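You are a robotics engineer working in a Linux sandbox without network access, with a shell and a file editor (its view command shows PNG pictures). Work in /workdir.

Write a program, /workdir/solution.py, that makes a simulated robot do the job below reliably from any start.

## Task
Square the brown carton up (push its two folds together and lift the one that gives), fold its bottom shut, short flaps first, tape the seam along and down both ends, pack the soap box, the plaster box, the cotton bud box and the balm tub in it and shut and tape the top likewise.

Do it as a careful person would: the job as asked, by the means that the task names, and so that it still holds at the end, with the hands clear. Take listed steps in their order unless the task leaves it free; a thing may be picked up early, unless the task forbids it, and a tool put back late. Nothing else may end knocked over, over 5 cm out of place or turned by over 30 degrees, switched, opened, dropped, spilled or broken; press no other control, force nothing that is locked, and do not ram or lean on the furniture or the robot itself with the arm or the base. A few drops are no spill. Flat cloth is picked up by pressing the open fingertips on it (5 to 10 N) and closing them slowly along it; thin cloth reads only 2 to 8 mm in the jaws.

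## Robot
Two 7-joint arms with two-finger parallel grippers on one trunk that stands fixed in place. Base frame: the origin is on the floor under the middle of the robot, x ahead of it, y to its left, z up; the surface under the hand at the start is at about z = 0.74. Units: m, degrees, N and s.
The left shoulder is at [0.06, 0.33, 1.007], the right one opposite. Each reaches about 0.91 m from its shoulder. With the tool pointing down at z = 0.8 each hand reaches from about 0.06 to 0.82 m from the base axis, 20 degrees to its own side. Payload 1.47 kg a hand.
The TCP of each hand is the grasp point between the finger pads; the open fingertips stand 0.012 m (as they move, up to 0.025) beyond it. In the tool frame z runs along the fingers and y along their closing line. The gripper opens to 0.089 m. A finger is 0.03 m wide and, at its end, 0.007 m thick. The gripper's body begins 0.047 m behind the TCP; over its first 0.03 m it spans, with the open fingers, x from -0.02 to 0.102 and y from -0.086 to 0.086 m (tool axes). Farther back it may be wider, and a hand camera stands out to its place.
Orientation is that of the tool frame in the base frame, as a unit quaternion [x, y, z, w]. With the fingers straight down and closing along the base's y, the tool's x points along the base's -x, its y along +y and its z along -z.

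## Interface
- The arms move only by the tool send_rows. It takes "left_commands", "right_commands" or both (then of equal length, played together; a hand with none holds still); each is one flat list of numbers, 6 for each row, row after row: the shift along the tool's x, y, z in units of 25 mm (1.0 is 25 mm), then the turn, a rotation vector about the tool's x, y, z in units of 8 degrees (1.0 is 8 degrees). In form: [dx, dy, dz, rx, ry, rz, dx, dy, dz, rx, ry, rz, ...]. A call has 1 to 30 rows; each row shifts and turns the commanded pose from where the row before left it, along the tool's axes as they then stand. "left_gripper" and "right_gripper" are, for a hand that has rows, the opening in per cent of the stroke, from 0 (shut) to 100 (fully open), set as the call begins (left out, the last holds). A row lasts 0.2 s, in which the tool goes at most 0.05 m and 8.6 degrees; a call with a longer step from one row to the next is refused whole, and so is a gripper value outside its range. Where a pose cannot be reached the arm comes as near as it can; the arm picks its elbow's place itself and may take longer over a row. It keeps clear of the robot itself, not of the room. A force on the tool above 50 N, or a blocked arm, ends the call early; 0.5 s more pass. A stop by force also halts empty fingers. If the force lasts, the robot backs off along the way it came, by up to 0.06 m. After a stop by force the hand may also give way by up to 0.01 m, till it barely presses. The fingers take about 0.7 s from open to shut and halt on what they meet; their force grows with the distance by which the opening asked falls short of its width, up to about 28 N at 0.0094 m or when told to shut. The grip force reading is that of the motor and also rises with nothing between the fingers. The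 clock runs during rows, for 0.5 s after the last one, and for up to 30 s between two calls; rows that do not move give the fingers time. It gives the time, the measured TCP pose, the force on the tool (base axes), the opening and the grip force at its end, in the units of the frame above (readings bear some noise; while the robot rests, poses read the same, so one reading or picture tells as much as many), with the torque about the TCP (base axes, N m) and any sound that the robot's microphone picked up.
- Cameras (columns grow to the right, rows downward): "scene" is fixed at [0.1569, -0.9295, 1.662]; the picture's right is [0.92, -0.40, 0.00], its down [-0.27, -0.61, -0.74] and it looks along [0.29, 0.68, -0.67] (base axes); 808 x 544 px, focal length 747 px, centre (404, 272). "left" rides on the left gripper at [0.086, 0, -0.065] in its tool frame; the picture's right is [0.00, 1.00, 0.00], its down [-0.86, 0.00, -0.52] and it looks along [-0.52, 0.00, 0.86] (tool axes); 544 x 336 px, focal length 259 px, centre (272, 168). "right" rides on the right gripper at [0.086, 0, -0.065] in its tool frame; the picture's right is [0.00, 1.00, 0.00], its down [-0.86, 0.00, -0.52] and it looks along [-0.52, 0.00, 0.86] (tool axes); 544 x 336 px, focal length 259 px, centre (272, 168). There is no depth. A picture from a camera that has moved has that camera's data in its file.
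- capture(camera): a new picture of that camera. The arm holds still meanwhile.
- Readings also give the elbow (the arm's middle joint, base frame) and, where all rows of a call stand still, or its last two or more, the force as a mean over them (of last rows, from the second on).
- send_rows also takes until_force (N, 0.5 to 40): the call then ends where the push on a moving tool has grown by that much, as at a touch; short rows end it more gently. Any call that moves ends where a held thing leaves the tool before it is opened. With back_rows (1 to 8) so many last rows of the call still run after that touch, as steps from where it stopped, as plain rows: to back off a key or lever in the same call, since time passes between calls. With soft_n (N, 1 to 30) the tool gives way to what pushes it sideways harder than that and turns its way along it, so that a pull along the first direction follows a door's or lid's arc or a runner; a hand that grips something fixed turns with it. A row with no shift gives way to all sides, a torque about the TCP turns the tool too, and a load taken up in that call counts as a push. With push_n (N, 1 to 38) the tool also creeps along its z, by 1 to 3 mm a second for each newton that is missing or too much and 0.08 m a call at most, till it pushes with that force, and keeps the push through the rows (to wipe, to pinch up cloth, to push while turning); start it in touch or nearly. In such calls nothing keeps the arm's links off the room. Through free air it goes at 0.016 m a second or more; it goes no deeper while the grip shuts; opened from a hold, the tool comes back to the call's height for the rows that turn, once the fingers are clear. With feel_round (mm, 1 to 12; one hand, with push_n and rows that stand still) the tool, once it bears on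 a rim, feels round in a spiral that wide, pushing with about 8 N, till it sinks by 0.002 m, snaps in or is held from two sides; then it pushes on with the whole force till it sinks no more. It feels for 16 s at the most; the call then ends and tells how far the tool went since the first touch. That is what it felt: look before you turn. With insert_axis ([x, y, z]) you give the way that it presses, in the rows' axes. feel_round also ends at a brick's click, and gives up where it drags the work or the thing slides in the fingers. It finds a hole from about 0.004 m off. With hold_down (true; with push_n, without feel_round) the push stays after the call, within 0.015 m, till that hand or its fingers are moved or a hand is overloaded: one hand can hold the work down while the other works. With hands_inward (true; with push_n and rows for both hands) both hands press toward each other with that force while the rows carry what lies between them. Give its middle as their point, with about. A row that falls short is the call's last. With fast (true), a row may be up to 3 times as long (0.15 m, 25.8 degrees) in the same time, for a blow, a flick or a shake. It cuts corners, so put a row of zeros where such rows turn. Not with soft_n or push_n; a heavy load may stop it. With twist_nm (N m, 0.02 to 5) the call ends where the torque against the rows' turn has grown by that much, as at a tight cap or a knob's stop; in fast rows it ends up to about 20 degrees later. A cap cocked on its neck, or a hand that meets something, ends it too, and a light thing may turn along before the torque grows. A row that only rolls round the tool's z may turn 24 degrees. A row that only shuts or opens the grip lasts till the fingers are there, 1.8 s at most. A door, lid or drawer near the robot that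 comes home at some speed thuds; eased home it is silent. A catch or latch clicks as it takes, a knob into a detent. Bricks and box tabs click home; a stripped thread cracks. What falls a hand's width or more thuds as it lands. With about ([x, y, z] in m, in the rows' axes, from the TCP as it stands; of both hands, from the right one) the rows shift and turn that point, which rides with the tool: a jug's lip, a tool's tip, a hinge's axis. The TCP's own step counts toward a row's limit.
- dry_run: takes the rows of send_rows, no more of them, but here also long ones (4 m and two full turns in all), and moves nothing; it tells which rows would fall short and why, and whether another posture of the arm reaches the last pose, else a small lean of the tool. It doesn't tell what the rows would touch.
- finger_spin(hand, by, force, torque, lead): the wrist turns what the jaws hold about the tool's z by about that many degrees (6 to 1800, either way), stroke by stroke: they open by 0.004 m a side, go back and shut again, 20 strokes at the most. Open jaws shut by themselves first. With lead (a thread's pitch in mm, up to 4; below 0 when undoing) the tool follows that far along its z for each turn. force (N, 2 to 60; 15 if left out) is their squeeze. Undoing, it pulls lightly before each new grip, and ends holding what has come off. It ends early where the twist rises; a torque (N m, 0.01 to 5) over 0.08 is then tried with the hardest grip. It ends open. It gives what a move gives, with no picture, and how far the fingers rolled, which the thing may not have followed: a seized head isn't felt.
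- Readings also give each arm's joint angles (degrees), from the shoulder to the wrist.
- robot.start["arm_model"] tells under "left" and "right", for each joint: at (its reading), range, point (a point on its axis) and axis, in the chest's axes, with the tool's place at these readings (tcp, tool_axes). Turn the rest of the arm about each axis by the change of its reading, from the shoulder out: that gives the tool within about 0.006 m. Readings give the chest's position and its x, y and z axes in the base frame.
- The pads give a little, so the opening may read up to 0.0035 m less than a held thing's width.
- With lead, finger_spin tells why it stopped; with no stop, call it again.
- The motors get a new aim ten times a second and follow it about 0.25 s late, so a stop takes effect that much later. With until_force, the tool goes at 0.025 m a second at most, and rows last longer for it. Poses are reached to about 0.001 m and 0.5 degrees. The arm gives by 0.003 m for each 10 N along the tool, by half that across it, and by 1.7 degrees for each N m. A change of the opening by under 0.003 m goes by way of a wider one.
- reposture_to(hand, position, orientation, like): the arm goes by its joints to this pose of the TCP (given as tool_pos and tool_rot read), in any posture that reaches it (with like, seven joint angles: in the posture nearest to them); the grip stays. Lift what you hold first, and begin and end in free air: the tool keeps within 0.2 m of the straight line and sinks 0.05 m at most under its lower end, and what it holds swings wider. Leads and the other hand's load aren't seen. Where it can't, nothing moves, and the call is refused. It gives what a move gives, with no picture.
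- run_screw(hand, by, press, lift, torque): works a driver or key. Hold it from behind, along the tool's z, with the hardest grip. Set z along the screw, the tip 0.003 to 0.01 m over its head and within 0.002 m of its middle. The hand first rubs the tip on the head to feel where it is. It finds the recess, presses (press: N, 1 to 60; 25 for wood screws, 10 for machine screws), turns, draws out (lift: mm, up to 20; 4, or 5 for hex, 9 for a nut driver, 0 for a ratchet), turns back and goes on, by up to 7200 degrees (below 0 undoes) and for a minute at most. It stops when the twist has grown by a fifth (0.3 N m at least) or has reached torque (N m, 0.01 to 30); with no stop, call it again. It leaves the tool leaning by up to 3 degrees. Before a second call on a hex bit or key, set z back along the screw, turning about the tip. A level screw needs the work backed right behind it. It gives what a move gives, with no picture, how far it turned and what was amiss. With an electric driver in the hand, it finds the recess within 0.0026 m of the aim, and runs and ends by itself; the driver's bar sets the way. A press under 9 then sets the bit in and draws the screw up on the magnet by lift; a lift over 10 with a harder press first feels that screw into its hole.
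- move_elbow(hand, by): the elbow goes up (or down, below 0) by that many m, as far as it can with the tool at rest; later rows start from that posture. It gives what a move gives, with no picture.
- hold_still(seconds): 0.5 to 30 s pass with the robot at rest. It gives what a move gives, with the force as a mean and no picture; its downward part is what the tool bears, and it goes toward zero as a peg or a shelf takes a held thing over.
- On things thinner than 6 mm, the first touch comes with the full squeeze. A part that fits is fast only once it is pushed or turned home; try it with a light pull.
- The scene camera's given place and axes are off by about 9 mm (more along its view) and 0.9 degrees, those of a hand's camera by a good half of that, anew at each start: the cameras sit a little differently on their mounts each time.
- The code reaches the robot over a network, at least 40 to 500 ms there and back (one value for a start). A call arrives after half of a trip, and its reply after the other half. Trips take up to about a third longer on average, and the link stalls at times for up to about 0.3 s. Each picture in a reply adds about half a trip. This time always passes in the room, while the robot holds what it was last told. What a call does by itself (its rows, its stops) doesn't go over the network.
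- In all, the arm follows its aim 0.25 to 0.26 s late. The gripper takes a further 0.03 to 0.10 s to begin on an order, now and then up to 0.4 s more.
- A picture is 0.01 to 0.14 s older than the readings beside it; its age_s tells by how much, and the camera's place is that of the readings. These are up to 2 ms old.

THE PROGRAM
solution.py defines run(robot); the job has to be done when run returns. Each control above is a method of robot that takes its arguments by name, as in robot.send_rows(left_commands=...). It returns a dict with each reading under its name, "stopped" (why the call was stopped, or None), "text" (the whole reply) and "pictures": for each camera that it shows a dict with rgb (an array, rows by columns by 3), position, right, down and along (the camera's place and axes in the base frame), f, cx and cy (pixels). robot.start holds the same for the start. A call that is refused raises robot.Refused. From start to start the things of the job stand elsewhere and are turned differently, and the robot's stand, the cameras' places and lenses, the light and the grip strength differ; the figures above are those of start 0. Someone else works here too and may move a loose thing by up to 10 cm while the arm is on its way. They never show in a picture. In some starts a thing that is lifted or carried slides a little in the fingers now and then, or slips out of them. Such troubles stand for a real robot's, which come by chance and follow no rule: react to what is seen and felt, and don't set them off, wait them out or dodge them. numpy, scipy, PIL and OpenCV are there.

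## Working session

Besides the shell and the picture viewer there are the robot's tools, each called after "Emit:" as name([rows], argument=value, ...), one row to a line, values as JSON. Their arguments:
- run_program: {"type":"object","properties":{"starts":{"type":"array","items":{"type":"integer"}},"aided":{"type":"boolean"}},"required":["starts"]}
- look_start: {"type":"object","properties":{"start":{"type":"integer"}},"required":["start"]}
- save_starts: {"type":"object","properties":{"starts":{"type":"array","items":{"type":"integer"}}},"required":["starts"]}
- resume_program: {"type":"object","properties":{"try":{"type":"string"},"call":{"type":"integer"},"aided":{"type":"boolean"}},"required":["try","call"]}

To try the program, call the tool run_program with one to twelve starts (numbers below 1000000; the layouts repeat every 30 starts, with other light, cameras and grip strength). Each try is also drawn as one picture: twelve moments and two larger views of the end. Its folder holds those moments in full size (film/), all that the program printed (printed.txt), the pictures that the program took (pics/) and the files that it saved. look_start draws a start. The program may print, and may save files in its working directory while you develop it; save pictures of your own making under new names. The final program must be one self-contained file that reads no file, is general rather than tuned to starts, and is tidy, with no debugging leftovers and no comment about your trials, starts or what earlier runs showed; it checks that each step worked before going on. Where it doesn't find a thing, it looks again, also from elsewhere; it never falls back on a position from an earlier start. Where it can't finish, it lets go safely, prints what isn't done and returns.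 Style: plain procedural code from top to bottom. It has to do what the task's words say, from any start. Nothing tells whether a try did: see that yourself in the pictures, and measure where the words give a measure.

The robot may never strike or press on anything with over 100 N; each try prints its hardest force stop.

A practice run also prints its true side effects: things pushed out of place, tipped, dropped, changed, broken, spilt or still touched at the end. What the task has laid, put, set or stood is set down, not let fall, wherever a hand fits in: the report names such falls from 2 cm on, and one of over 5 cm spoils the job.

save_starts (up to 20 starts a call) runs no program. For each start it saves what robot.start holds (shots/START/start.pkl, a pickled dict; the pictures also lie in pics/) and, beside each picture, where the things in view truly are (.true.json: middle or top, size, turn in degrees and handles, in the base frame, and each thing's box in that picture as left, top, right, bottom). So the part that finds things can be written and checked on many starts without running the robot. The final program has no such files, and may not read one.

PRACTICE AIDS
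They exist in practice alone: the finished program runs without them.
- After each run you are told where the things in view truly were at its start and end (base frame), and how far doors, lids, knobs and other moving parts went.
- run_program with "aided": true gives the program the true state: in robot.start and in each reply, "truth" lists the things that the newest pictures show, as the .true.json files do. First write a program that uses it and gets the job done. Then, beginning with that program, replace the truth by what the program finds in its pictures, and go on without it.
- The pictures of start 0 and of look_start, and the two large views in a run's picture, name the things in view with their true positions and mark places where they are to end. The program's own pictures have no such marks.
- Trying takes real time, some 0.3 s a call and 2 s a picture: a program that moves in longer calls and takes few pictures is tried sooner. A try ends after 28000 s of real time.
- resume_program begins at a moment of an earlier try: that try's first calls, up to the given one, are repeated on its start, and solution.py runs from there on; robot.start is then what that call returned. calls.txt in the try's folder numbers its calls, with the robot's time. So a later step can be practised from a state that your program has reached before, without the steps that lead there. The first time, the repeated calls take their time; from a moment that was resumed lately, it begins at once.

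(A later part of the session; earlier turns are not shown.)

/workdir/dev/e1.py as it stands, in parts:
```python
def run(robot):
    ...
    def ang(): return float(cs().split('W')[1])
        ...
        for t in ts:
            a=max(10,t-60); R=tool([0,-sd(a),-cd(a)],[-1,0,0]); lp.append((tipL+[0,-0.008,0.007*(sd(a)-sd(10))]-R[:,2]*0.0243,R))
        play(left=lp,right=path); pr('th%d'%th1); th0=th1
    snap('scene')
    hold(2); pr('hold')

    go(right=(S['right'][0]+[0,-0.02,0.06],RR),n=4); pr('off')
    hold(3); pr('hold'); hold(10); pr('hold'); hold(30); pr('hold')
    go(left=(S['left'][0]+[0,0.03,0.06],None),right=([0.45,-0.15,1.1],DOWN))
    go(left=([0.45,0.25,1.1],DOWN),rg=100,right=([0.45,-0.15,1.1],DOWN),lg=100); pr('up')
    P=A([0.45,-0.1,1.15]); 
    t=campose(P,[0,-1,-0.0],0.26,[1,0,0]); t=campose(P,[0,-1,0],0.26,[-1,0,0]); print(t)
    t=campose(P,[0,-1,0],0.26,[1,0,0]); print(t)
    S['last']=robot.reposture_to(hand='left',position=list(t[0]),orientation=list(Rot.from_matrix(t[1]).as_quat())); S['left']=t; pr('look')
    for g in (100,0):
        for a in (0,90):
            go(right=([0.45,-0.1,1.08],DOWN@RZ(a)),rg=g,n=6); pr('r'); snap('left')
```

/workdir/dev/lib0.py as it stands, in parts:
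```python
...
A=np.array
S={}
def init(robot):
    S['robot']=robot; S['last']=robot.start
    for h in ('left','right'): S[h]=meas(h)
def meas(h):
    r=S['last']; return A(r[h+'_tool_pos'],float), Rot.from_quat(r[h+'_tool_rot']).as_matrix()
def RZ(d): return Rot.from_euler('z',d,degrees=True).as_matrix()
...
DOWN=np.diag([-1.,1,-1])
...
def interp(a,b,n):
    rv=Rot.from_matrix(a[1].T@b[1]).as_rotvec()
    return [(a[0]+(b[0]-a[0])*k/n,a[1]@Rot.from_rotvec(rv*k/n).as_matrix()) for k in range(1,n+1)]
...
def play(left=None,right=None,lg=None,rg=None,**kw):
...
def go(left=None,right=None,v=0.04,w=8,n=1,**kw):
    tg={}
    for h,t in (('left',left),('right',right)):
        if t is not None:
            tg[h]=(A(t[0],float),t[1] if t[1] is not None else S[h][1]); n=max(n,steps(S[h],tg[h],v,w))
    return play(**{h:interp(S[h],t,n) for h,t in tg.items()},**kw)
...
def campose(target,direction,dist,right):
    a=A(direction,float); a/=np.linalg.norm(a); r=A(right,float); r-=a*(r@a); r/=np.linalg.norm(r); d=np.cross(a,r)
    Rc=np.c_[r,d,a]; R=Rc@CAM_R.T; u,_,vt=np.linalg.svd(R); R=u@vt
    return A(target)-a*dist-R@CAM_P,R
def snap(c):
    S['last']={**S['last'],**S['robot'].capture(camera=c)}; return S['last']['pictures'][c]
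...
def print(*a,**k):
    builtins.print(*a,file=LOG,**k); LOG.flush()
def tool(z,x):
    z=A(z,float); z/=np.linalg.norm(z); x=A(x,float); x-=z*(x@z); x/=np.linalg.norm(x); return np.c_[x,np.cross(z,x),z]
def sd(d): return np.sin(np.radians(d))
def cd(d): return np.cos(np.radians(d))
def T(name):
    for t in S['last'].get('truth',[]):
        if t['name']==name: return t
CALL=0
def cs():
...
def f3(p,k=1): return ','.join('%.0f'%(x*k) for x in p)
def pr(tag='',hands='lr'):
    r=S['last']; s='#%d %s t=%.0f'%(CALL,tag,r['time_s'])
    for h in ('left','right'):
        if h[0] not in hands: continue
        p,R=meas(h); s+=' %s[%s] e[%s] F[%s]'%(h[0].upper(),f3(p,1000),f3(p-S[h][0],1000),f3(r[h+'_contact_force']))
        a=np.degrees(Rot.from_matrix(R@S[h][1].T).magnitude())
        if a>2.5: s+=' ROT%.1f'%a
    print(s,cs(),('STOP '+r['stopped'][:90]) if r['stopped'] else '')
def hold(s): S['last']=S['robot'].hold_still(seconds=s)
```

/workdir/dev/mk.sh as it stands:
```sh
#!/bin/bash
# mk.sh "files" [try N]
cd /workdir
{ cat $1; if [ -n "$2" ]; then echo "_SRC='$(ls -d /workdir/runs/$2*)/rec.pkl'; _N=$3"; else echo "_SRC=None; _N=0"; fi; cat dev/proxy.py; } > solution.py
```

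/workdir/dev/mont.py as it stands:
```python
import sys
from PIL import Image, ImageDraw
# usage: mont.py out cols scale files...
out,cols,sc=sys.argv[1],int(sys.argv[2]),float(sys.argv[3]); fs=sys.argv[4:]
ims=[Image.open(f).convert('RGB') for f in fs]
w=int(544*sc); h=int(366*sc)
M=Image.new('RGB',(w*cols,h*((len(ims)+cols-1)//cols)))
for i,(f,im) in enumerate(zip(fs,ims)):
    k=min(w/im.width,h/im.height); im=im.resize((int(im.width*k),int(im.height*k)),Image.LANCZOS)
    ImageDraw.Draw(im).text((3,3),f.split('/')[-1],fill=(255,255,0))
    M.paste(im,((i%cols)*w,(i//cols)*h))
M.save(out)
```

```bash
cd /workdir; cat >> dev/lib0.py <<'E'
Z=A([0,0,1.]); X=A([1.,0,0]); Y=A([0,1.,0])
ROLLER=A([0.1415,-0.0505,0])
def gunpose(C,t,beta,grip):
    gx=-(cd(beta)*t+sd(beta)*Z); gy=-sd(beta)*t+cd(beta)*Z; G=np.c_[gx,gy,np.cross(gx,gy)]
    return A(C)+G@(grip[0]-ROLLER),G@grip[1]
def fm(h='right'):
    r=S['last']; print('      F',r[h+'_contact_force'],'M',r[h+'_moment'],'w',r[h+'_width'],r[h+'_gripper_force'],'q',r[h+'_joint angles'],[l for l in r['text'].split('\n') if 'ound' in l or 'heard' in l])
E
cat > dev/e2.py <<'E'
def run(robot):
    init(robot)
    c=A(T('brown carton')['centre'])
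    go(right=([0.6,-0.42,0.95],DOWN),left=([c[0],c[1]+0.06,0.80],DOWN),lg=0); snap('right')
    g=T('red tape gun'); G=RZ(g['yaw']); gc=A(g['centre'])
    grip=(A([-0.062,-0.019,0.003]),DOWN)
    p=gc+G@grip[0]; R=G@grip[1]
    go(right=(p+[0,0,0.06],R),left=([c[0],c[1]+0.06,0.763],DOWN),rg=60,n=8); go(right=(p,R),v=0.01); pr('at'); fm()
    go(right=(p,R),n=5,rg=0); pr('shut'); fm()
    go(right=(p+[0,0,0.03],R),v=0.008); hold(1); pr('lift'); fm(); snap('right')
    go(right=(p+[0,0,0.2],R),v=0.02); hold(1); pr('lift'); fm()
    t=-X; C=A([c[0]+0.08,c[1]-0.17,0.7525+0.012])
    tg=gunpose(C+[0,0,0.04],t,60,grip); print(tg)
    go(right=tg,v=0.02,w=5); hold(1); pr('over'); fm(); snap('scene'); snap('right')
E
dev/mk.sh "dev/lib0.py dev/e2.py"
```

```text
(no output)
```

Emit:
run_program(starts=[5], aided=true)

```text
start 5: the program ran to its end; ended at 28 s after 14 calls; force stops 0; side effects: carton left is still touched; tape gun is still touched; picture: runs/011_start5/film.png
truly, at the start (base frame, m): brown carton middle [0.571, -0.005, 0.742], turned -90.0 degrees; soap box middle [0.524, 0.305, 0.761], turned -90.0 degrees; brown carton inside top [0.526, -0.005, 0.818], turned -90.0 degrees; plaster box middle [0.524, 0.215, 0.759], turned -90.0 degrees; cotton bud box middle [0.646, 0.305, 0.763], turned -90.0 degrees; balm tub middle [0.646, 0.215, 0.762], turned -90.0 degrees; brown carton back bottom flap middle [0.482, -0.155, 0.751], turned to 0.0 degrees (shut 90.0, open 0.0); brown carton right bottom flap middle [0.486, -0.19, 0.744], turned to -0.0 degrees (shut 90.0, open 0.0); brown carton front bottom flap middle [0.482, -0.005, 0.742], turned to 0.0 degrees (shut 90.0, open 0.0); brown carton left bottom flap middle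 [0.486, 0.03, 0.748], turned to 0.0 degrees (shut 90.0, open 0.0); brown carton back wall middle [0.571, -0.155, 0.751], turned to 178.0 degrees (shut 90.0, open 0.0); brown carton right wall middle [0.571, -0.19, 0.744], turned to 2.0 degrees (shut 90.0, open 0.0); goods board middle [0.586, 0.26, 0.744], turned -90.0 degrees; brown carton left wall middle [0.571, 0.03, 0.748], turned to 2.0 degrees (shut 90.0, open 0.0); brown carton back top flap middle [0.66, -0.155, 0.751], turned to 0.0 degrees (shut 90.0, open 0.0); brown carton right top flap middle [0.656, -0.19, 0.744], turned to -0.0 degrees (shut 90.0, open 0.0)
truly, at the end (base frame, m): brown carton middle [0.572, -0.006, 0.742], turned -90.0 degrees; soap box middle [0.524, 0.305, 0.761], turned -90.0 degrees; brown carton inside top [0.528, -0.006, 0.818], turned -90.0 degrees; plaster box middle [0.524, 0.215, 0.759], turned -90.0 degrees; cotton bud box middle [0.646, 0.305, 0.763], turned -90.0 degrees; balm tub middle [0.646, 0.215, 0.762], turned -90.0 degrees; brown carton left wall middle [0.572, 0.029, 0.748], turned to 2.0 degrees (shut 90.0, open 0.0); red tape gun middle [0.624, -0.174, 0.952], turned 0.0 degrees; brown carton left top flap middle [0.657, 0.029, 0.748], turned to 0.0 degrees (shut 90.0, open 0.0); brown carton left bottom flap middle [0.488, 0.03, 0.748], turned to 0.0 degrees (shut 90.0, open 0.0); brown carton front top flap middle [0.661, -0.006, 0.742], turned to 0.0 degrees (shut 90.0, open 0.0); brown carton front bottom flap middle [0.484, -0.005, 0.742], turned to 0.0 degrees (shut 90.0, open 0.0); goods board middle [0.586, 0.26, 0.744], turned -90.0 degrees; brown carton back wall middle [0.572, -0.156, 0.751], turned to 178.0 degrees (shut 90.0, open 0.0); brown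 carton back top flap middle [0.661, -0.156, 0.751], turned to 0.0 degrees (shut 90.0, open 0.0); brown carton back bottom flap middle [0.483, -0.155, 0.751], turned to 0.0 degrees (shut 90.0, open 0.0)
truly, parts that move: brown carton back bottom flap turns from 90 (shut) to 0 (open) degrees: 0 at the start, 0 to 0 on the way, 0 at the end; brown carton right bottom flap turns from 90 (shut) to 0 (open) degrees: -0 at the start, -0 to -0 on the way, -0 at the end; brown carton front bottom flap turns from 90 (shut) to 0 (open) degrees: 0 at the start, 0 to 0 on the way, 0 at the end; brown carton left bottom flap turns from 90 (shut) to 0 (open) degrees: 0 at the start, 0 to 0 on the way, 0 at the end; brown carton back wall turns from 90 (shut) to 0 (open) degrees: 178 at the start, 178 to 178 on the way, 178 at the end; brown carton right wall turns from 90 (shut) to 0 (open) degrees: 2 at the start, 2 to 2 on the way, 2 at the end; brown carton left wall turns from 90 (shut) to 0 (open) degrees: 2 at the start, 2 to 2 on the way, 2 at the end; brown carton back top flap turns from 90 (shut) to 0 (open) degrees: 0 at the start, 0 to 0 on the way, 0 at the end
```

```bash
cd /workdir; cat runs/011*/log.txt; python3 dev/mont.py tmp/a.png 3 1.1 $(ls runs/011*/pics/*.png | tail -3)
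```

```text
#4 at t=10 L[572,55,773] e[1,-0,10] F[-4,2,13] R[584,-450,772] e[1,0,-0] F[0,0,0] C[0.572,-0.005,0.742] y-90 t0 G[0.642,-0.423,0.769] y8 t0 W2.0 
      F [0.4, 0.3, 0.4] M [-0.02, 0.01, 0.03] w 0.0525 0.1 q [117.4, -47.1, -123.4, 109.0, -50.2, 53.1, -168.5] []
#5 shut t=12 L[573,55,773] e[2,-0,10] F[-4,2,14] R[584,-450,772] e[0,0,0] F[-1,-1,2] C[0.572,-0.005,0.742] y-90 t0 G[0.642,-0.424,0.769] y8 t0 W2.0 
      F [-0.9, -0.7, 1.6] M [0.07, 0.24, 0.02] w 0.0221 28.5 q [117.2, -47.1, -123.2, 109.1, -50.3, 53.2, -169.0] []
#7 lift t=15 L[573,54,773] e[2,-1,10] F[-3,2,13] R[583,-450,802] e[0,1,-0] F[1,-1,-4] C[0.572,-0.006,0.742] y-90 t0 G[0.642,-0.424,0.799] y8 t0 W2.0 
      F [0.8, -0.6, -4.4] M [-0.12, 0.37, 0.03] w 0.0221 28.6 q [114.7, -44.8, -119.4, 109.2, -47.7, 55.9, -170.3] []
#10 lift t=20 L[573,54,773] e[2,-1,10] F[-3,2,14] R[583,-451,969] e[0,-0,-3] F[0,0,-4] C[0.572,-0.006,0.742] y-90 t0 G[0.642,-0.424,0.966] y8 t0 W2.0 
      F [0.1, 0.0, -3.7] M [-0.15, 0.31, 0.02] w 0.0221 28.3 q [104.8, -42.8, -96.0, 97.6, -43.2, 80.4, -172.6] []
(array([ 0.5765, -0.178 ,  0.9965]), array([[-0.5  ,  0.866,  0.   ],
       [ 0.   ,  0.   ,  1.   ],
       [ 0.866,  0.5  ,  0.   ]]))
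#12 over t=27 L[573,54,773] e[2,-1,10] F[-3,1,12] R[578,-178,997] e[1,0,0] F[1,0,-4] C[0.572,-0.006,0.742] y-90 t0 G[0.624,-0.174,0.952] y0 t90 W2.0 
      F [0.7, 0.1, -3.5] M [-0.07, 0.25, 0.01] w 0.0221 28.0 q [107.8, -76.8, -96.2, 114.5, 18.9, 50.3, -134.4] []
```

View /workdir/tmp/a.png

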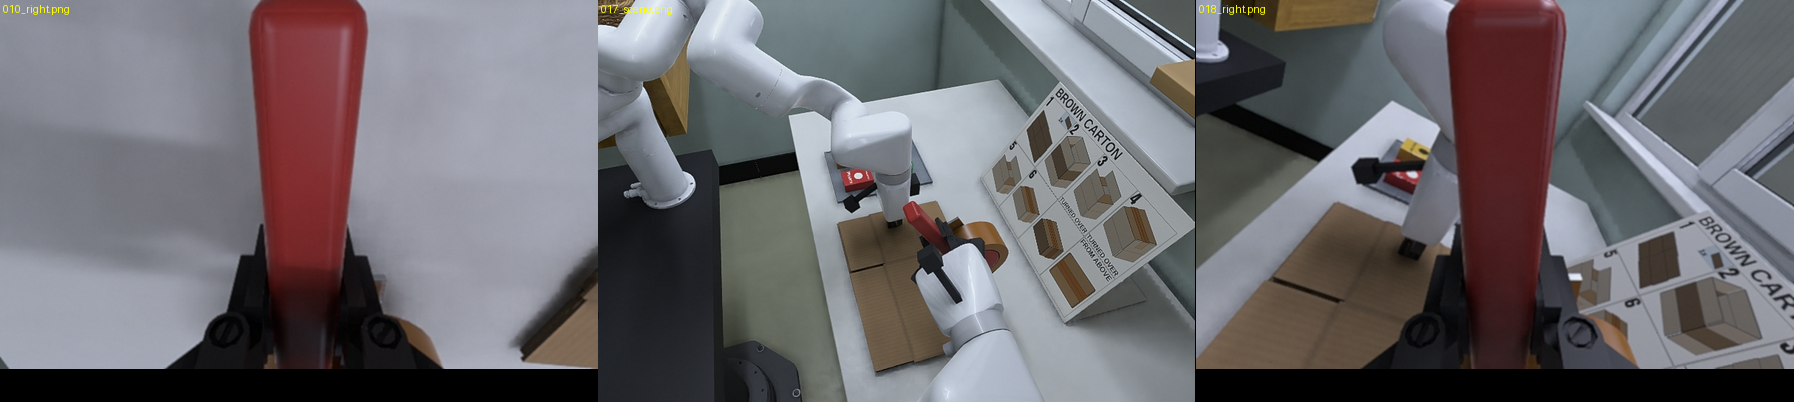

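```bash
cd /workdir; cat >> dev/lib0.py <<'E'
def repo(h,t,like=None):
    kw={} if like is None else {'like':[float(x) for x in like]}
    S['last']=S['robot'].reposture_to(hand=h,position=[float(x) for x in t[0]],orientation=[float(x) for x in Rot.from_matrix(t[1]).as_quat()],**kw); S[h]=t
E
cat >> dev/e2.py <<'E'
    def roller():
        p,R=meas('right'); G=R@grip[1].T; return p+G@(ROLLER-grip[0])
    def st(tag):
        r=S['last']; g=T('red tape gun'); p,R=meas('right'); G=R@grip[1].T
        print('#%d'%CALL,tag,'C',f3(roller(),1000),'cmd',f3(C,1000),'F',r['right_contact_force'],'M',r['right_moment'],'w',r['right_width'],'slip',f3(G.T@(A(g['centre'])-p)+grip[0],1000) if g else '','FL',f3(r['left_contact_force']),r['stopped'] or '',r['text'].split('chest axes')[1][58:200].replace('\n',' '))
    C=C+[0,0,0.004]; go(right=gunpose(C,t,60,grip),v=0.01); st('near')
    for k in range(7):
        C=C-[0,0,0.003]; go(right=gunpose(C,t,60,grip),n=3); st('press')
        if S['last']['right_contact_force'][2]>2: break
    for k in range(8):
        C=C+t*0.015; go(right=gunpose(C,t,60,grip),n=4); st('roll')
    snap('scene')
    back=S['left']
    go(left=(S['left'][0]+[0,0,0.1],None))
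    tg=campose(roller()+[0.03,0,0.01],[0,-1,-0.5],0.19,[1,0,0]); 
    repo('left',(tg[0]+[0,0.03,0.05],tg[1])); go(left=tg); snap('left'); st('look')
E
dev/mk.sh "dev/lib0.py dev/e2.py" 011 14
```

```text
(no output)
```

Emit:
resume_program(try="011_start5", call=14, aided=true)

```text
start 5: the program ran to its end; ended at 56 s after 17 calls; force stops 0; side effects: tape gun is still touched; picture: runs/012_start5/film.png
truly, at the start (base frame, m): brown carton middle [0.571, -0.005, 0.742], turned -90.0 degrees; soap box middle [0.524, 0.305, 0.761], turned -90.0 degrees; brown carton inside top [0.526, -0.005, 0.818], turned -90.0 degrees; plaster box middle [0.524, 0.215, 0.759], turned -90.0 degrees; cotton bud box middle [0.646, 0.305, 0.763], turned -90.0 degrees; balm tub middle [0.646, 0.215, 0.762], turned -90.0 degrees; brown carton back bottom flap middle [0.482, -0.155, 0.751], turned to 0.0 degrees (shut 90.0, open 0.0); brown carton right bottom flap middle [0.486, -0.19, 0.744], turned to -0.0 degrees (shut 90.0, open 0.0); brown carton front bottom flap middle [0.482, -0.005, 0.742], turned to 0.0 degrees (shut 90.0, open 0.0); brown carton left bottom flap middle [0.486, 0.03, 0.748], turned to 0.0 degrees (shut 90.0, open 0.0); brown carton back wall middle [0.571, -0.155, 0.751], turned to 178.0 degrees (shut 90.0, open 0.0); brown carton right wall middle [0.571, -0.19, 0.744], turned to 2.0 degrees (shut 90.0, open 0.0); goods board middle [0.586, 0.26, 0.744], turned -90.0 degrees; brown carton left wall middle [0.571, 0.03, 0.748], turned to 2.0 degrees (shut 90.0, open 0.0); brown carton back top flap middle [0.66, -0.155, 0.751], turned to 0.0 degrees (shut 90.0, open 0.0); brown carton right top flap middle [0.656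, -0.19, 0.744], turned to -0.0 degrees (shut 90.0, open 0.0)
truly, at the end (base frame, m): soap box middle [0.524, 0.305, 0.761], turned -90.0 degrees; brown carton inside top [0.526, -0.008, 0.822], turned -89.0 degrees; plaster box middle [0.524, 0.215, 0.759], turned -90.0 degrees; red tape gun middle [0.505, -0.175, 0.91], turned 0.0 degrees; brown carton back wall middle [0.573, -0.155, 0.749], turned to 178.0 degrees (shut 90.0, open 0.0); brown carton right wall middle [0.573, -0.19, 0.742], turned to 2.0 degrees (shut 90.0, open 0.0); brown carton back bottom flap middle [0.484, -0.156, 0.749], turned to 0.0 degrees (shut 90.0, open 0.0); brown carton back top flap middle [0.661, -0.154, 0.749], turned to 0.4 degrees (shut 90.0, open 0.0); brown carton right top flap middle [0.658, -0.189, 0.742], turned to -0.0 degrees (shut 90.0, open 0.0); brown carton front bottom flap middle [0.482, -0.006, 0.746], turned to 0.1 degrees (shut 90.0, open 0.0); brown carton left wall middle [0.57, 0.03, 0.753], turned to 2.0 degrees (shut 90.0, open 0.0); brown carton front top flap middle [0.659, -0.004, 0.746], turned to 0.1 degrees (shut 90.0, open 0.0); brown carton left bottom flap middle [0.485, 0.029, 0.753], turned to 0.0 degrees (shut 90.0, open 0.0); brown carton left top flap middle [0.655, 0.031, 0.753], turned to 0.0 degrees (shut 90.0, open 0.0); leaflet middle [0.927, -0.066, 0.873], turned -91.0 degrees; goods board middle [0.586, 0.26, 0.744], turned -90.0 degrees
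truly, parts that move: brown carton back bottom flap turns from 90 (shut) to 0 (open) degrees: 0 at the start, 0 to 0 on the way, 0 at the end; brown carton right bottom flap turns from 90 (shut) to 0 (open) degrees: -0 at the start, -0 to -0 on the way, -0 at the end; brown carton front bottom flap turns from 90 (shut) to 0 (open) degrees: 0 at the start, 0 to 0.1 on the way, 0.1 at the end; brown carton left bottom flap turns from 90 (shut) to 0 (open) degrees: 0 at the start, 0 to 0 on the way, 0 at the end; brown carton back wall turns from 90 (shut) to 0 (open) degrees: 178 at the start, 178 to 178 on the way, 178 at the end; brown carton right wall turns from 90 (shut) to 0 (open) degrees: 2 at the start, 2 to 2 on the way, 2 at the end; brown carton left wall turns from 90 (shut) to 0 (open) degrees: 2 at the start, 2 to 2 on the way, 2 at the end; brown carton back top flap turns from 90 (shut) to 0 (open) degrees: 0 at the start, 0 to 0.5 on the way, 0.4 at the end
  ~~~~^^^^^^^^^^^^^^^^^^^^^^^
  File "solution.py", line 132, in run
    repo('left',(tg[0]+[0,0.03,0.05],tg[1])); go(left=tg); snap('left'); st('look')
                                                                         ~~^^^^^^^^
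  File "solution.py", line 121, in st
    print('#%d'%CALL,tag,'C',f3(roller(),1000),'cmd',f3(C,1000),'F',r['right_contact_force'],'M',r['right_moment'],'w',r['right_width'],'slip',f3(G.T@(A(g['centre'])-p)+grip[0],1000) if g else '','FL',f3(r['left_contact_force']),r['stopped'] or '',r['text'].split('chest axes')[1][58:200].replace('\n',' '))
                                                                                                                                                                                                                                                        ~~~~~~~~~~~~~~~~~~~~~~~~~~~~~^^^
IndexError: list index out of range
```

```bash
cd /workdir; tail -n +14 runs/012*/log.txt; python3 dev/mont.py tmp/a.png 2 1.6 $(ls runs/012*/pics/*.png | tail -2)
```

```text
#15 near C 651,-175,768 cmd 651,-175,768 F [-0.4, 0.2, -4.5] M [-0.04, 0.25, 0.0] w 0.022 slip -0,-1,-0 FL -2,2,12  ]]
#16 press C 652,-175,766 cmd 651,-175,766 F [-0.2, -0.1, -4.3] M [-0.03, 0.3, 0.03] w 0.022 slip -0,-2,-1 FL -3,0,13  ]]
#17 press C 653,-174,765 cmd 651,-175,762 F [-1.2, -0.4, -0.3] M [-0.08, 0.02, -0.04] w 0.022 slip -0,-2,-0 FL -2,1,12  ]]
#18 press C 656,-174,765 cmd 651,-175,760 F [-0.3, -0.3, 6.1] M [-0.03, -0.29, -0.01] w 0.022 slip -0,-2,-0 FL -1,1,12  ]]
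#19 roll C 642,-175,765 cmd 636,-175,760 F [0.2, 0.5, 2.9] M [-0.05, -0.56, -0.02] w 0.022 slip -0,-1,-1 FL -1,0,13  ]]
#20 roll C 626,-175,765 cmd 621,-175,760 F [0.7, 0.2, 3.0] M [0.02, -0.38, 0.03] w 0.022 slip 0,-1,-1 FL -1,2,12  ]]
#21 roll C 612,-175,765 cmd 606,-175,760 F [1.1, -0.2, 2.8] M [-0.01, -0.51, 0.03] w 0.022 slip -0,-2,-1 FL -2,1,12  ]]
#22 roll C 597,-175,765 cmd 591,-175,760 F [0.2, -0.3, 3.6] M [-0.03, -0.55, 0.03] w 0.022 slip -0,-1,-1 FL -1,2,13  ]]
#23 roll C 583,-175,765 cmd 576,-175,760 F [1.2, 0.1, 3.5] M [-0.04, -0.57, -0.03] w 0.022 slip -0,-1,-1 FL -2,2,12  ]]
#24 roll C 566,-175,765 cmd 561,-175,760 F [0.3, -0.2, 2.9] M [-0.05, -0.48, 0.0] w 0.022 slip 0,-2,-1 FL -1,1,12  ]]
#25 roll C 552,-176,765 cmd 546,-175,760 F [1.1, 0.3, 4.2] M [0.01, -0.59, 0.03] w 0.022 slip -0,-1,0 FL -1,0,11  ]]
#26 roll C 538,-176,765 cmd 531,-175,760 F [0.8, -0.3, 2.9] M [-0.04, -0.43, 0.0] w 0.022 slip 0,-1,-1 FL -1,1,13  ]]
```

View /workdir/tmp/a.png

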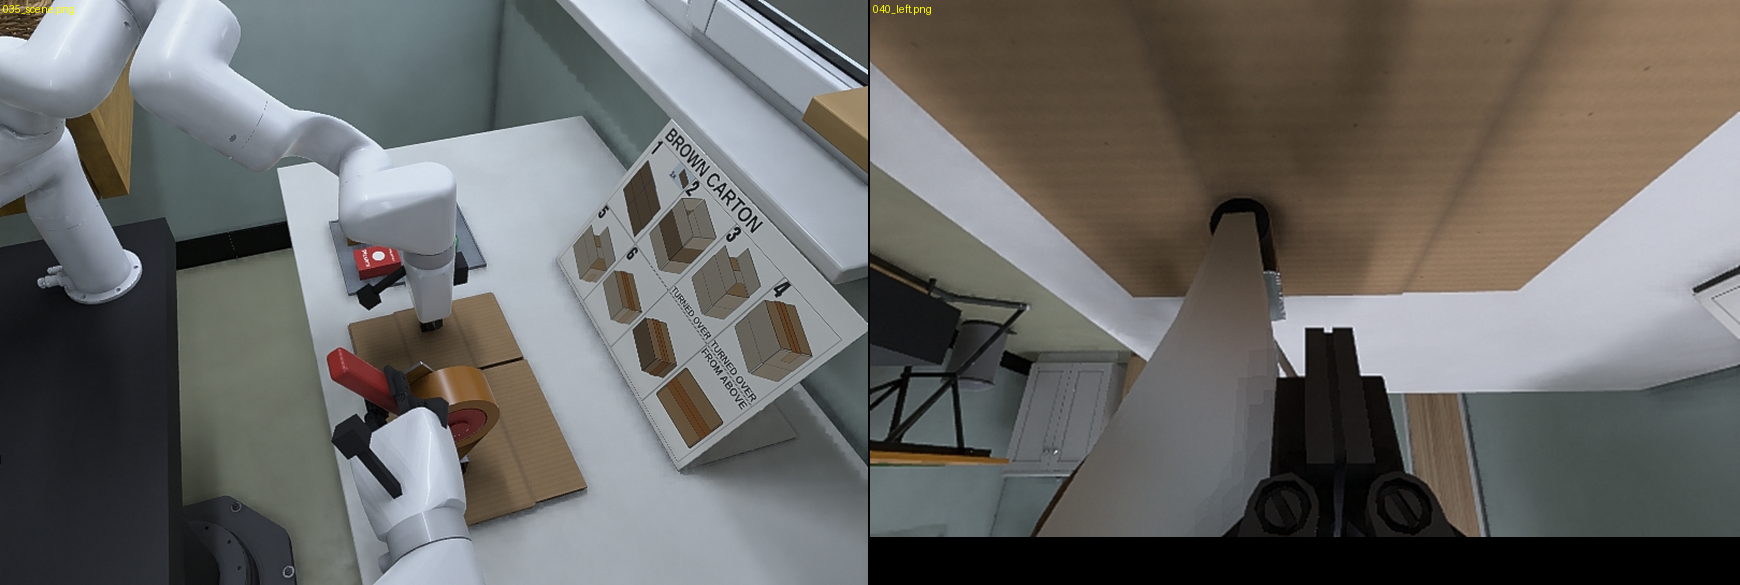

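```bash
cd /workdir; python3 - <<'E'
s=open('/workdir/dev/e2.py').read()
s=s[:s.index("    def st(tag):")]+'''
    def st(tag):
        r=S['last']; g=T('red tape gun'); p,R=meas('right'); G=R@grip[1].T
        print('#%d'%CALL,tag,'C',f3(roller(),1000),'cmd',f3(C,1000),'F',r['right_contact_force'],'My',r['right_moment'][1],'w',r['right_width'],'slip',f3(G.T@(A(g['centre'])-p)+grip[0],1000) if g else '',(r['stopped'] or '')[:60],r['text'].split(']]')[-1].strip()[:100])
    C0=C.copy()
    for beta,F in ((60,16),(45,12),(25,6),(85,14),(110,10),(128,6),(140,6)):
        print('beta',beta)
        C=C0+[0,0,0.02]; go(right=gunpose(C,t,beta,grip),v=0.02,w=5)
        C=C0+[0,0,0.003]; go(right=gunpose(C,t,beta,grip),v=0.008)
        for k in range(9):
            C=C-[0,0,0.004]; go(right=gunpose(C,t,beta,grip),n=2)
            if S['last']['right_contact_force'][2]+4>F: break
        hold(1); st('press')
        for k in range(2):
            C=C+t*0.025; go(right=gunpose(C,t,beta,grip),n=5); st('roll')
        C=C*[1,1,0]+[0,0,C0[2]+0.025]; go(right=gunpose(C,t,beta,grip),n=5); st('lift')
        snap('scene')
        if abs(S['last']['right_contact_force'][0])>1.8: break
'''
open('/workdir/dev/e2.py','w').write(s)
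E
dev/mk.sh "dev/lib0.py dev/e2.py" 011 14
```

```text
(no output)
```

Emit:
resume_program(try="011_start5", call=14, aided=true)

```text
start 5: the program ran to its end; ended at 149 s after 88 calls; force stops 0; side effects: carton left is still touched; tape gun is still touched; picture: runs/013_start5/film.png
truly, at the start (base frame, m): brown carton middle [0.571, -0.005, 0.742], turned -90.0 degrees; soap box middle [0.524, 0.305, 0.761], turned -90.0 degrees; brown carton inside top [0.526, -0.005, 0.818], turned -90.0 degrees; plaster box middle [0.524, 0.215, 0.759], turned -90.0 degrees; cotton bud box middle [0.646, 0.305, 0.763], turned -90.0 degrees; balm tub middle [0.646, 0.215, 0.762], turned -90.0 degrees; brown carton back bottom flap middle [0.482, -0.155, 0.751], turned to 0.0 degrees (shut 90.0, open 0.0); brown carton right bottom flap middle [0.486, -0.19, 0.744], turned to -0.0 degrees (shut 90.0, open 0.0); brown carton front bottom flap middle [0.482, -0.005, 0.742], turned to 0.0 degrees (shut 90.0, open 0.0); brown carton left bottom flap middle [0.486, 0.03, 0.748], turned to 0.0 degrees (shut 90.0, open 0.0); brown carton back wall middle [0.571, -0.155, 0.751], turned to 178.0 degrees (shut 90.0, open 0.0); brown carton right wall middle [0.571, -0.19, 0.744], turned to 2.0 degrees (shut 90.0, open 0.0); goods board middle [0.586, 0.26, 0.744], turned -90.0 degrees; brown carton left wall middle [0.571, 0.03, 0.748], turned to 2.0 degrees (shut 90.0, open 0.0); brown carton back top flap middle [0.66, -0.155, 0.751], turned to 0.0 degrees (shut 90.0, open 0.0); brown carton right top flap middle [0.656, -0.19, 0.744], turned to -0.0 degrees (shut 90.0, open 0.0)
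truly, at the end (base frame, m): brown carton middle [0.573, -0.006, 0.742], turned -90.0 degrees; soap box middle [0.524, 0.305, 0.761], turned -90.0 degrees; brown carton inside top [0.528, -0.006, 0.818], turned -90.0 degrees; plaster box middle [0.524, 0.215, 0.759], turned -90.0 degrees; balm tub middle [0.646, 0.215, 0.762], turned -90.0 degrees; brown carton left wall middle [0.573, 0.029, 0.748], turned to 2.0 degrees (shut 90.0, open 0.0); red tape gun middle [0.687, -0.172, 0.882], turned -180.0 degrees; brown carton left top flap middle [0.658, 0.029, 0.748], turned to 0.0 degrees (shut 90.0, open 0.0); brown carton left bottom flap middle [0.488, 0.03, 0.748], turned to 0.0 degrees (shut 90.0, open 0.0); brown carton front top flap middle [0.662, -0.006, 0.742], turned to 0.1 degrees (shut 90.0, open 0.0); brown carton front bottom flap middle [0.484, -0.005, 0.742], turned to 0.0 degrees (shut 90.0, open 0.0); brown carton back top flap middle [0.661, -0.156, 0.751], turned to 0.5 degrees (shut 90.0, open 0.0); brown carton right top flap middle [0.657, -0.191, 0.744], turned to -0.1 degrees (shut 90.0, open 0.0); goods board middle [0.586, 0.26, 0.744], turned -90.0 degrees; brown carton back wall middle [0.572, -0.156, 0.751], turned to 178.0 degrees (shut 90.0, open 0.0); brown carton back bottom flap middle [0.483, -0.155, 0.751], turned to 0.0 degrees (shut 90.0, open 0.0)
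truly, parts that move: brown carton back bottom flap turns from 90 (shut) to 0 (open) degrees: 0 at the start, 0 to 0 on the way, 0 at the end; brown carton right bottom flap turns from 90 (shut) to 0 (open) degrees: -0 at the start, -0 to -0 on the way, -0 at the end; brown carton front bottom flap turns from 90 (shut) to 0 (open) degrees: 0 at the start, 0 to 0 on the way, 0 at the end; brown carton left bottom flap turns from 90 (shut) to 0 (open) degrees: 0 at the start, 0 to 0 on the way, 0 at the end; brown carton back wall turns from 90 (shut) to 0 (open) degrees: 178 at the start, 178 to 178 on the way, 178 at the end; brown carton right wall turns from 90 (shut) to 0 (open) degrees: 2 at the start, 2 to 2 on the way, 2 at the end; brown carton left wall turns from 90 (shut) to 0 (open) degrees: 2 at the start, 2 to 2 on the way, 2 at the end; brown carton back top flap turns from 90 (shut) to 0 (open) degrees: 0 at the start, 0 to 0.8 on the way, 0.5 at the end
```

```bash
cd /workdir; tail -n +14 runs/013*/log.txt; python3 dev/mont.py tmp/a.png 3 1.1 $(ls runs/013*/pics/*scene.png | tail -3)
```

```text
beta 60
#21 press C 659,-172,764 cmd 651,-175,752 F [-2.7, 0.1, 12.4] My -0.76 w 0.0219 slip -0,-1,-0  
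#22 roll C 637,-174,762 cmd 626,-175,752 F [0.3, -0.4, 7.7] My -0.99 w 0.0226 slip -1,1,-0  
#23 roll C 611,-174,762 cmd 601,-175,752 F [0.9, 0.4, 7.2] My -1.0 w 0.0226 slip -2,0,-0  
#24 lift C 601,-176,789 cmd 601,-175,790 F [-0.2, 0.0, -4.1] My 0.28 w 0.0222 slip -1,-2,0  
beta 45
#34 press C 660,-174,757 cmd 651,-175,743 F [-0.3, 0.0, 7.4] My -1.16 w 0.0234 slip -2,2,0  
#35 roll C 636,-175,754 cmd 626,-175,743 F [1.2, 0.6, 5.1] My -1.2 w 0.0245 slip -3,3,0  
#36 roll C 610,-174,753 cmd 601,-175,743 F [0.5, -1.3, 5.9] My -1.2 w 0.0245 slip -3,3,0  
#37 lift C 602,-175,790 cmd 601,-175,790 F [0.0, 0.2, -4.1] My 0.3 w 0.0218 slip -2,-1,-0  
beta 25
#45 press C 657,-175,761 cmd 651,-175,752 F [-0.4, -0.1, 4.2] My -1.04 w 0.0227 slip -2,-1,0  
#46 roll C 633,-176,762 cmd 626,-175,752 F [0.8, 0.5, 1.9] My -1.04 w 0.0227 slip -2,-1,-0  
#47 roll C 607,-175,761 cmd 601,-175,752 F [0.2, 0.0, 5.0] My -1.08 w 0.0227 slip -3,-0,0  
#48 lift C 603,-175,792 cmd 601,-175,790 F [-0.8, 0.5, -4.7] My 0.32 w 0.0221 slip -2,-2,-0  
beta 85
#56 press C 654,-174,762 cmd 651,-175,752 F [0.4, 0.1, 11.6] My 0.26 w 0.0221 slip -1,-2,0  
#57 roll C 632,-173,763 cmd 626,-175,752 F [2.7, -0.3, 14.3] My -0.05 w 0.0221 slip -2,-1,0  
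#58 roll C 609,-172,763 cmd 601,-175,752 F [1.2, -0.3, 15.2] My -0.06 w 0.0221 slip -1,-2,0  
#59 lift C 604,-176,789 cmd 601,-175,790 F [-0.2, -0.1, -5.4] My 0.11 w 0.0221 slip -2,-2,-0  
beta 110
#67 press C 649,-174,761 cmd 651,-175,752 F [0.8, 0.1, 7.4] My 0.79 w 0.0221 slip -2,-2,0  
#68 roll C 622,-173,761 cmd 626,-175,752 F [0.9, -0.2, 8.1] My 1.04 w 0.0225 slip -2,-3,1  
#69 roll C 598,-172,761 cmd 601,-175,752 F [0.7, 0.1, 5.7] My 0.91 w 0.0225 slip -2,-3,1  
#70 lift C 601,-175,790 cmd 601,-175,790 F [-0.2, -0.7, -3.6] My -0.03 w 0.0221 slip -2,-1,0  
beta 128
#82 press C 630,-174,759 cmd 651,-175,735 F [1.0, 0.6, 5.4] My 1.14 w 0.0223 slip -2,-3,0  
#83 roll C 607,-174,756 cmd 626,-175,735 F [-0.3, 0.1, 6.0] My 1.18 w 0.0233 slip -3,-4,1  
#84 roll C 582,-174,753 cmd 601,-175,735 F [1.0, -0.2, 5.9] My 1.15 w 0.0237 slip -2,-5,0  
#85 lift C 582,-173,797 cmd 601,-175,790 F [0.5, -0.4, -4.2] My -0.13 w 0.0223 slip -2,-2,0  
beta 140
#98 press C 611,-172,762 cmd 651,-175,731 F [0.9, 0.2, 2.7] My 0.51 w 0.0223 slip -2,-2,0  
#99 roll C 589,-169,764 cmd 626,-175,731 F [2.4, -0.7, 12.8] My 0.55 w 0.0223 slip -2,-2,1  
#100 roll C 567,-170,763 cmd 601,-175,731 F [3.0, 0.4, 17.9] My 0.55 w 0.0223 slip -2,-2,0  
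#101 lift C 555,-171,806 cmd 601,-175,790 F [-0.8, 0.7, -4.3] My -0.2 w 0.0223 slip -2,-2,0  
```

View /workdir/tmp/a.png

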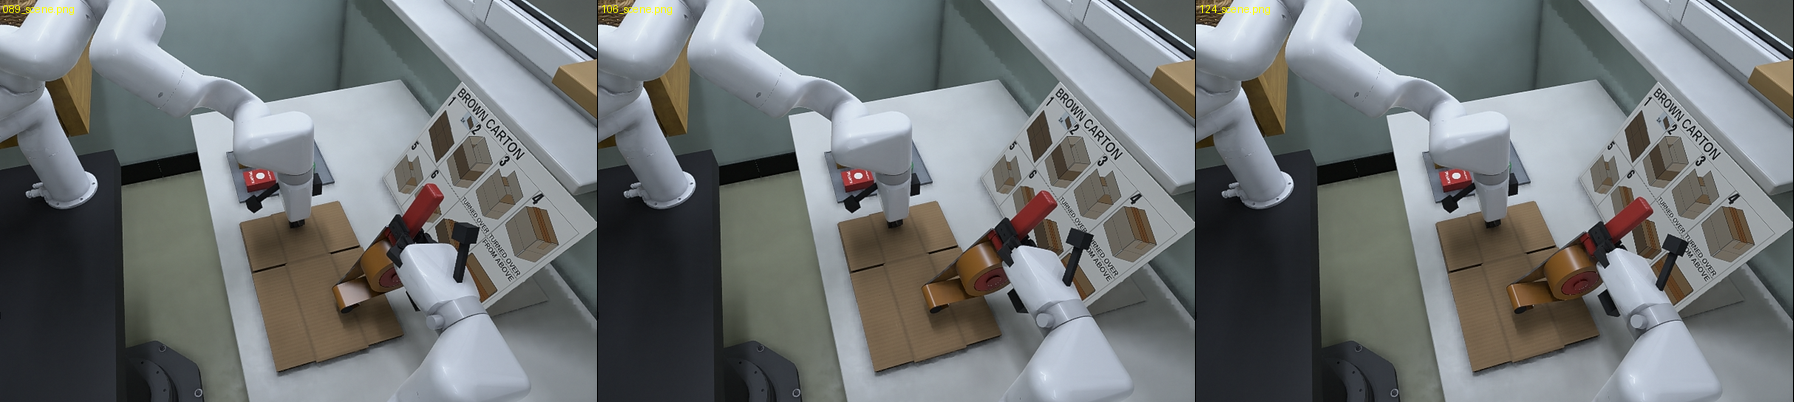

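```bash
cd /workdir
python3 - <<'E'
s=open('/workdir/dev/e1.py').read()
s=s[:s.index("    go(left=(S['left'][0]+[0,0.03,0.06],None)")]+'''
    go(left=([x,0.2,1.0],DOWN),right=(S['right'][0],DOWN))
    for top in (120,135,145,152,160):
        c=A(T('brown carton')['centre']); w=ang()
        def at(t,d): return A([c[0],c[1]-0.15*cd(t)-0.085,0.7475+0.15*sd(t)+0.0243-d]),DOWN
        go(right=at(w,-0.02)); go(right=at(w,0.002),v=0.006)
        play(right=[at(t,0.004 if t<112 else 0) for t in np.linspace(w,top,26)[1:]]); pr('over %d'%top,'r')
        play(right=[at(t,-0.3*(top-t)*0.001) for t in np.linspace(top,105,14)[1:]]); pr('back','r')
        go(right=(S['right'][0]+[0,0,0.03],DOWN),n=3); hold(1); pr('rest','r')
    hold(20); pr('rest','r')
'''
open('/workdir/dev/e1.py','w').write(s)
E
dev/mk.sh "dev/lib0.py dev/e1.py" 010 28
```

```text
(no output)
```

Emit:
resume_program(try="010_start5", call=28, aided=true)

```text
start 5: the program ran to its end; ended at 188 s after 32 calls; force stops 0; side effects: none; picture: runs/014_start5/film.png
truly, at the start (base frame, m): brown carton middle [0.571, -0.005, 0.742], turned -90.0 degrees; soap box middle [0.524, 0.305, 0.761], turned -90.0 degrees; brown carton inside top [0.526, -0.005, 0.818], turned -90.0 degrees; plaster box middle [0.524, 0.215, 0.759], turned -90.0 degrees; cotton bud box middle [0.646, 0.305, 0.763], turned -90.0 degrees; balm tub middle [0.646, 0.215, 0.762], turned -90.0 degrees; brown carton back bottom flap middle [0.482, -0.155, 0.751], turned to 0.0 degrees (shut 90.0, open 0.0); brown carton right bottom flap middle [0.486, -0.19, 0.744], turned to -0.0 degrees (shut 90.0, open 0.0); brown carton front bottom flap middle [0.482, -0.005, 0.742], turned to 0.0 degrees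 (shut 90.0, open 0.0); brown carton left bottom flap middle [0.486, 0.03, 0.748], turned to 0.0 degrees (shut 90.0, open 0.0); brown carton back wall middle [0.571, -0.155, 0.751], turned to 178.0 degrees (shut 90.0, open 0.0); brown carton right wall middle [0.571, -0.19, 0.744], turned to 2.0 degrees (shut 90.0, open 0.0); goods board middle [0.586, 0.26, 0.744], turned -90.0 degrees; brown carton left wall middle [0.571, 0.03, 0.748], turned to 2.0 degrees (shut 90.0, open 0.0); brown carton back top flap middle [0.66, -0.155, 0.751], turned to 0.0 degrees (shut 90.0, open 0.0); brown carton right top flap middle [0.656, -0.19, 0.744], turned to -0.0 degrees (shut 90.0, open 0.0)
truly, at the end (base frame, m): brown carton middle [0.58, -0.004, 0.742], turned -89.0 degrees; soap box middle [0.524, 0.305, 0.761], turned -90.0 degrees; brown carton inside top [0.536, -0.005, 0.818], turned -89.0 degrees; plaster box middle [0.524, 0.215, 0.759], turned -90.0 degrees; cotton bud box middle [0.646, 0.305, 0.763], turned -90.0 degrees; balm tub middle [0.646, 0.215, 0.762], turned -90.0 degrees; brown carton back wall middle [0.582, -0.12, 0.841], turned to 140.5 degrees (shut 90.0, open 0.0); brown carton back bottom flap middle [0.493, -0.121, 0.841], turned to 0.0 degrees (shut 90.0, open 0.0); brown carton back top flap middle [0.671, -0.119, 0.841], turned to 0.0 degrees (shut 90.0, open 0.0); brown carton left wall middle [0.579, 0.049, 0.793], turned to 39.5 degrees (shut 90.0, open 0.0); brown carton right wall middle [0.583, -0.174, 0.79], turned to 39.5 degrees (shut 90.0, open 0.0); brown carton left bottom flap middle [0.494, 0.048, 0.793], turned to 0.0 degrees (shut 90.0, open 0.0); brown carton left top flap middle [0.664, 0.05, 0.793], turned to 0.0 degrees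 (shut 90.0, open 0.0); brown carton right top flap middle [0.668, -0.172, 0.79], turned to -0.0 degrees (shut 90.0, open 0.0); brown carton front bottom flap middle [0.491, -0.006, 0.742], turned to 0.5 degrees (shut 90.0, open 0.0); goods board middle [0.586, 0.26, 0.744], turned -90.0 degrees
truly, parts that move: brown carton back bottom flap turns from 90 (shut) to 0 (open) degrees: 0 at the start, 0 to 0 on the way, 0 at the end; brown carton right bottom flap turns from 90 (shut) to 0 (open) degrees: -0 at the start, -0 to -0 on the way, 0 at the end; brown carton front bottom flap turns from 90 (shut) to 0 (open) degrees: 0 at the start, 0 to 0.5 on the way, 0.5 at the end; brown carton left bottom flap turns from 90 (shut) to 0 (open) degrees: 0 at the start, 0 to 0 on the way, 0 at the end; brown carton back wall turns from 90 (shut) to 0 (open) degrees: 178 at the start, 67 to 178 on the way, 140.5 at the end; brown carton right wall turns from 90 (shut) to 0 (open) degrees: 2 at the start, 2 to 113 on the way, 39.5 at the end; brown carton left wall turns from 90 (shut) to 0 (open) degrees: 2 at the start, 2 to 113 on the way, 39.5 at the end; brown carton back top flap turns from 90 (shut) to 0 (open) degrees: 0 at the start, 0 to 0 on the way, 0 at the end
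```

```bash
cd /workdir; tail -n +26 runs/014*/log.txt | sed 's/G\[.*t0 //'
```

```text
#28 hold t=86 L[578,115,766] e[1,-1,1] F[0,-0,-0] R[574,-112,969] e[-2,-1,1] F[0,-1,0] C[0.578,-0.047,0.742] y-89 t0 W65.1 
#32 over 120 t=97 R[577,-59,903] e[-1,-2,1] F[-0,-1,2] C[0.579,-0.032,0.742] y-89 t0 W61.0 
#33 back t=100 R[578,-94,922] e[-0,-1,0] F[-0,0,-1] C[0.579,-0.032,0.742] y-89 t0 W60.9 
#35 rest t=103 R[578,-94,950] e[-0,-1,-2] F[0,0,-0] C[0.579,-0.032,0.742] y-89 t0 W60.9 
#38 over 135 t=113 R[579,-12,877] e[0,-1,-0] F[0,1,0] C[0.58,-0.005,0.742] y-89 t0 W44.5 
#39 back t=117 R[579,-79,927] e[-0,-1,1] F[-1,0,-0] C[0.58,-0.005,0.742] y-89 t0 W44.5 
#41 rest t=120 R[578,-78,957] e[-1,0,1] F[-0,0,-1] C[0.58,-0.005,0.742] y-89 t0 W44.5 
#44 over 145 t=129 R[580,31,858] e[0,-2,0] F[-1,-0,-0] C[0.58,-0.005,0.742] y-89 t0 W43.0 
#45 back t=132 R[579,-51,929] e[-1,-0,-0] F[0,-1,1] C[0.58,-0.005,0.742] y-89 t0 W43.0 
#47 rest t=135 R[579,-53,958] e[-1,-2,-1] F[-0,-0,-0] C[0.58,-0.005,0.742] y-89 t0 W43.0 
#50 over 152 t=144 R[580,40,842] e[-0,-2,-0] F[-0,0,0] C[0.58,-0.004,0.742] y-89 t0 W41.8 
#51 back t=148 R[580,-53,931] e[0,-2,0] F[0,1,-1] C[0.58,-0.004,0.742] y-89 t0 W41.8 
#53 rest t=151 R[579,-52,961] e[-1,-0,0] F[0,0,-1] C[0.58,-0.004,0.742] y-89 t0 W41.8 
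#56 over 160 t=160 R[581,51,823] e[1,-1,-0] F[1,0,-0] C[0.58,-0.004,0.742] y-89 t0 W39.5 
#57 back t=164 R[580,-51,932] e[-0,-1,-1] F[-0,0,1] C[0.58,-0.004,0.742] y-89 t0 W39.5 
#59 rest t=167 R[580,-52,963] e[0,-2,-0] F[-0,1,0] C[0.58,-0.004,0.742] y-89 t0 W39.5 
#60 rest t=187 R[580,-52,963] e[0,-2,-0] F[-0,-0,-0] C[0.58,-0.004,0.742] y-89 t0 W39.5 
```

```bash
cd /workdir; cat >> dev/lib0.py <<'E'
def tipz(w): return float(np.interp(w,[0,.0127,.036,.0623,.089],[.0243,.0251,.0246,.0208,.0123]))
def tipat(P,R,off): return A(P)-R@A(off,float),R
def ang(): return float(cs().split('W')[1])
E
python3 - <<'E'
s=open('/workdir/dev/e1.py').read()
s=s[:s.index("    go(left=([x,0.2,1.0],DOWN)")]+'''
    c=A(T('brown carton')['centre'])
    RL=tool([sd(35),0,-cd(35)],[-1,0,0]); RR=tool([0,sd(30),-cd(30)],[-1,0,0])
    pin=A([c[0]-0.1255+0.004,c[1]+0.035,0.743])
    go(left=([x,0.2,0.95],DOWN),right=([x,-0.3,0.96],RR))
    go(left=([x-0.2,0.1,0.9],RL),lg=100)
    go(left=tipat(pin+[-0.03,0,0.02],RL,[0.015,0,0.0123])); go(left=tipat(pin+[0,0,0.004],RL,[0.015,0,0.0123]),v=0.01)
    go(left=tipat(pin+[0,0,-0.007],RL,[0.015,0,0.0123]),v=0.004); pr('pin'); snap('left')
    def at(t): return tipat(A([c[0]-0.03,c[1]-0.11-0.14*cd(t)-0.003*sd(t),0.743+0.14*sd(t)-0.003*cd(t)]),RR,[0,0.007,0.0243])
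    for top in (80,90,100,120,135,145,155):
        w=ang()
        go(right=at(w-8),v=0.02)
        play(right=[at(t) for t in np.linspace(w-8,top,int((top-w+8)/4)+2)[1:]]); pr('over %d'%top)
        play(right=[at(t) for t in np.linspace(top,35,int((top-35)/4)+2)[1:]]); pr('back')
    hold(20); pr('rest','r'); snap('left')
'''
open('/workdir/dev/e1.py','w').write(s)
E
dev/mk.sh "dev/lib0.py dev/e1.py" 010 28
```

```text
(no output)
```

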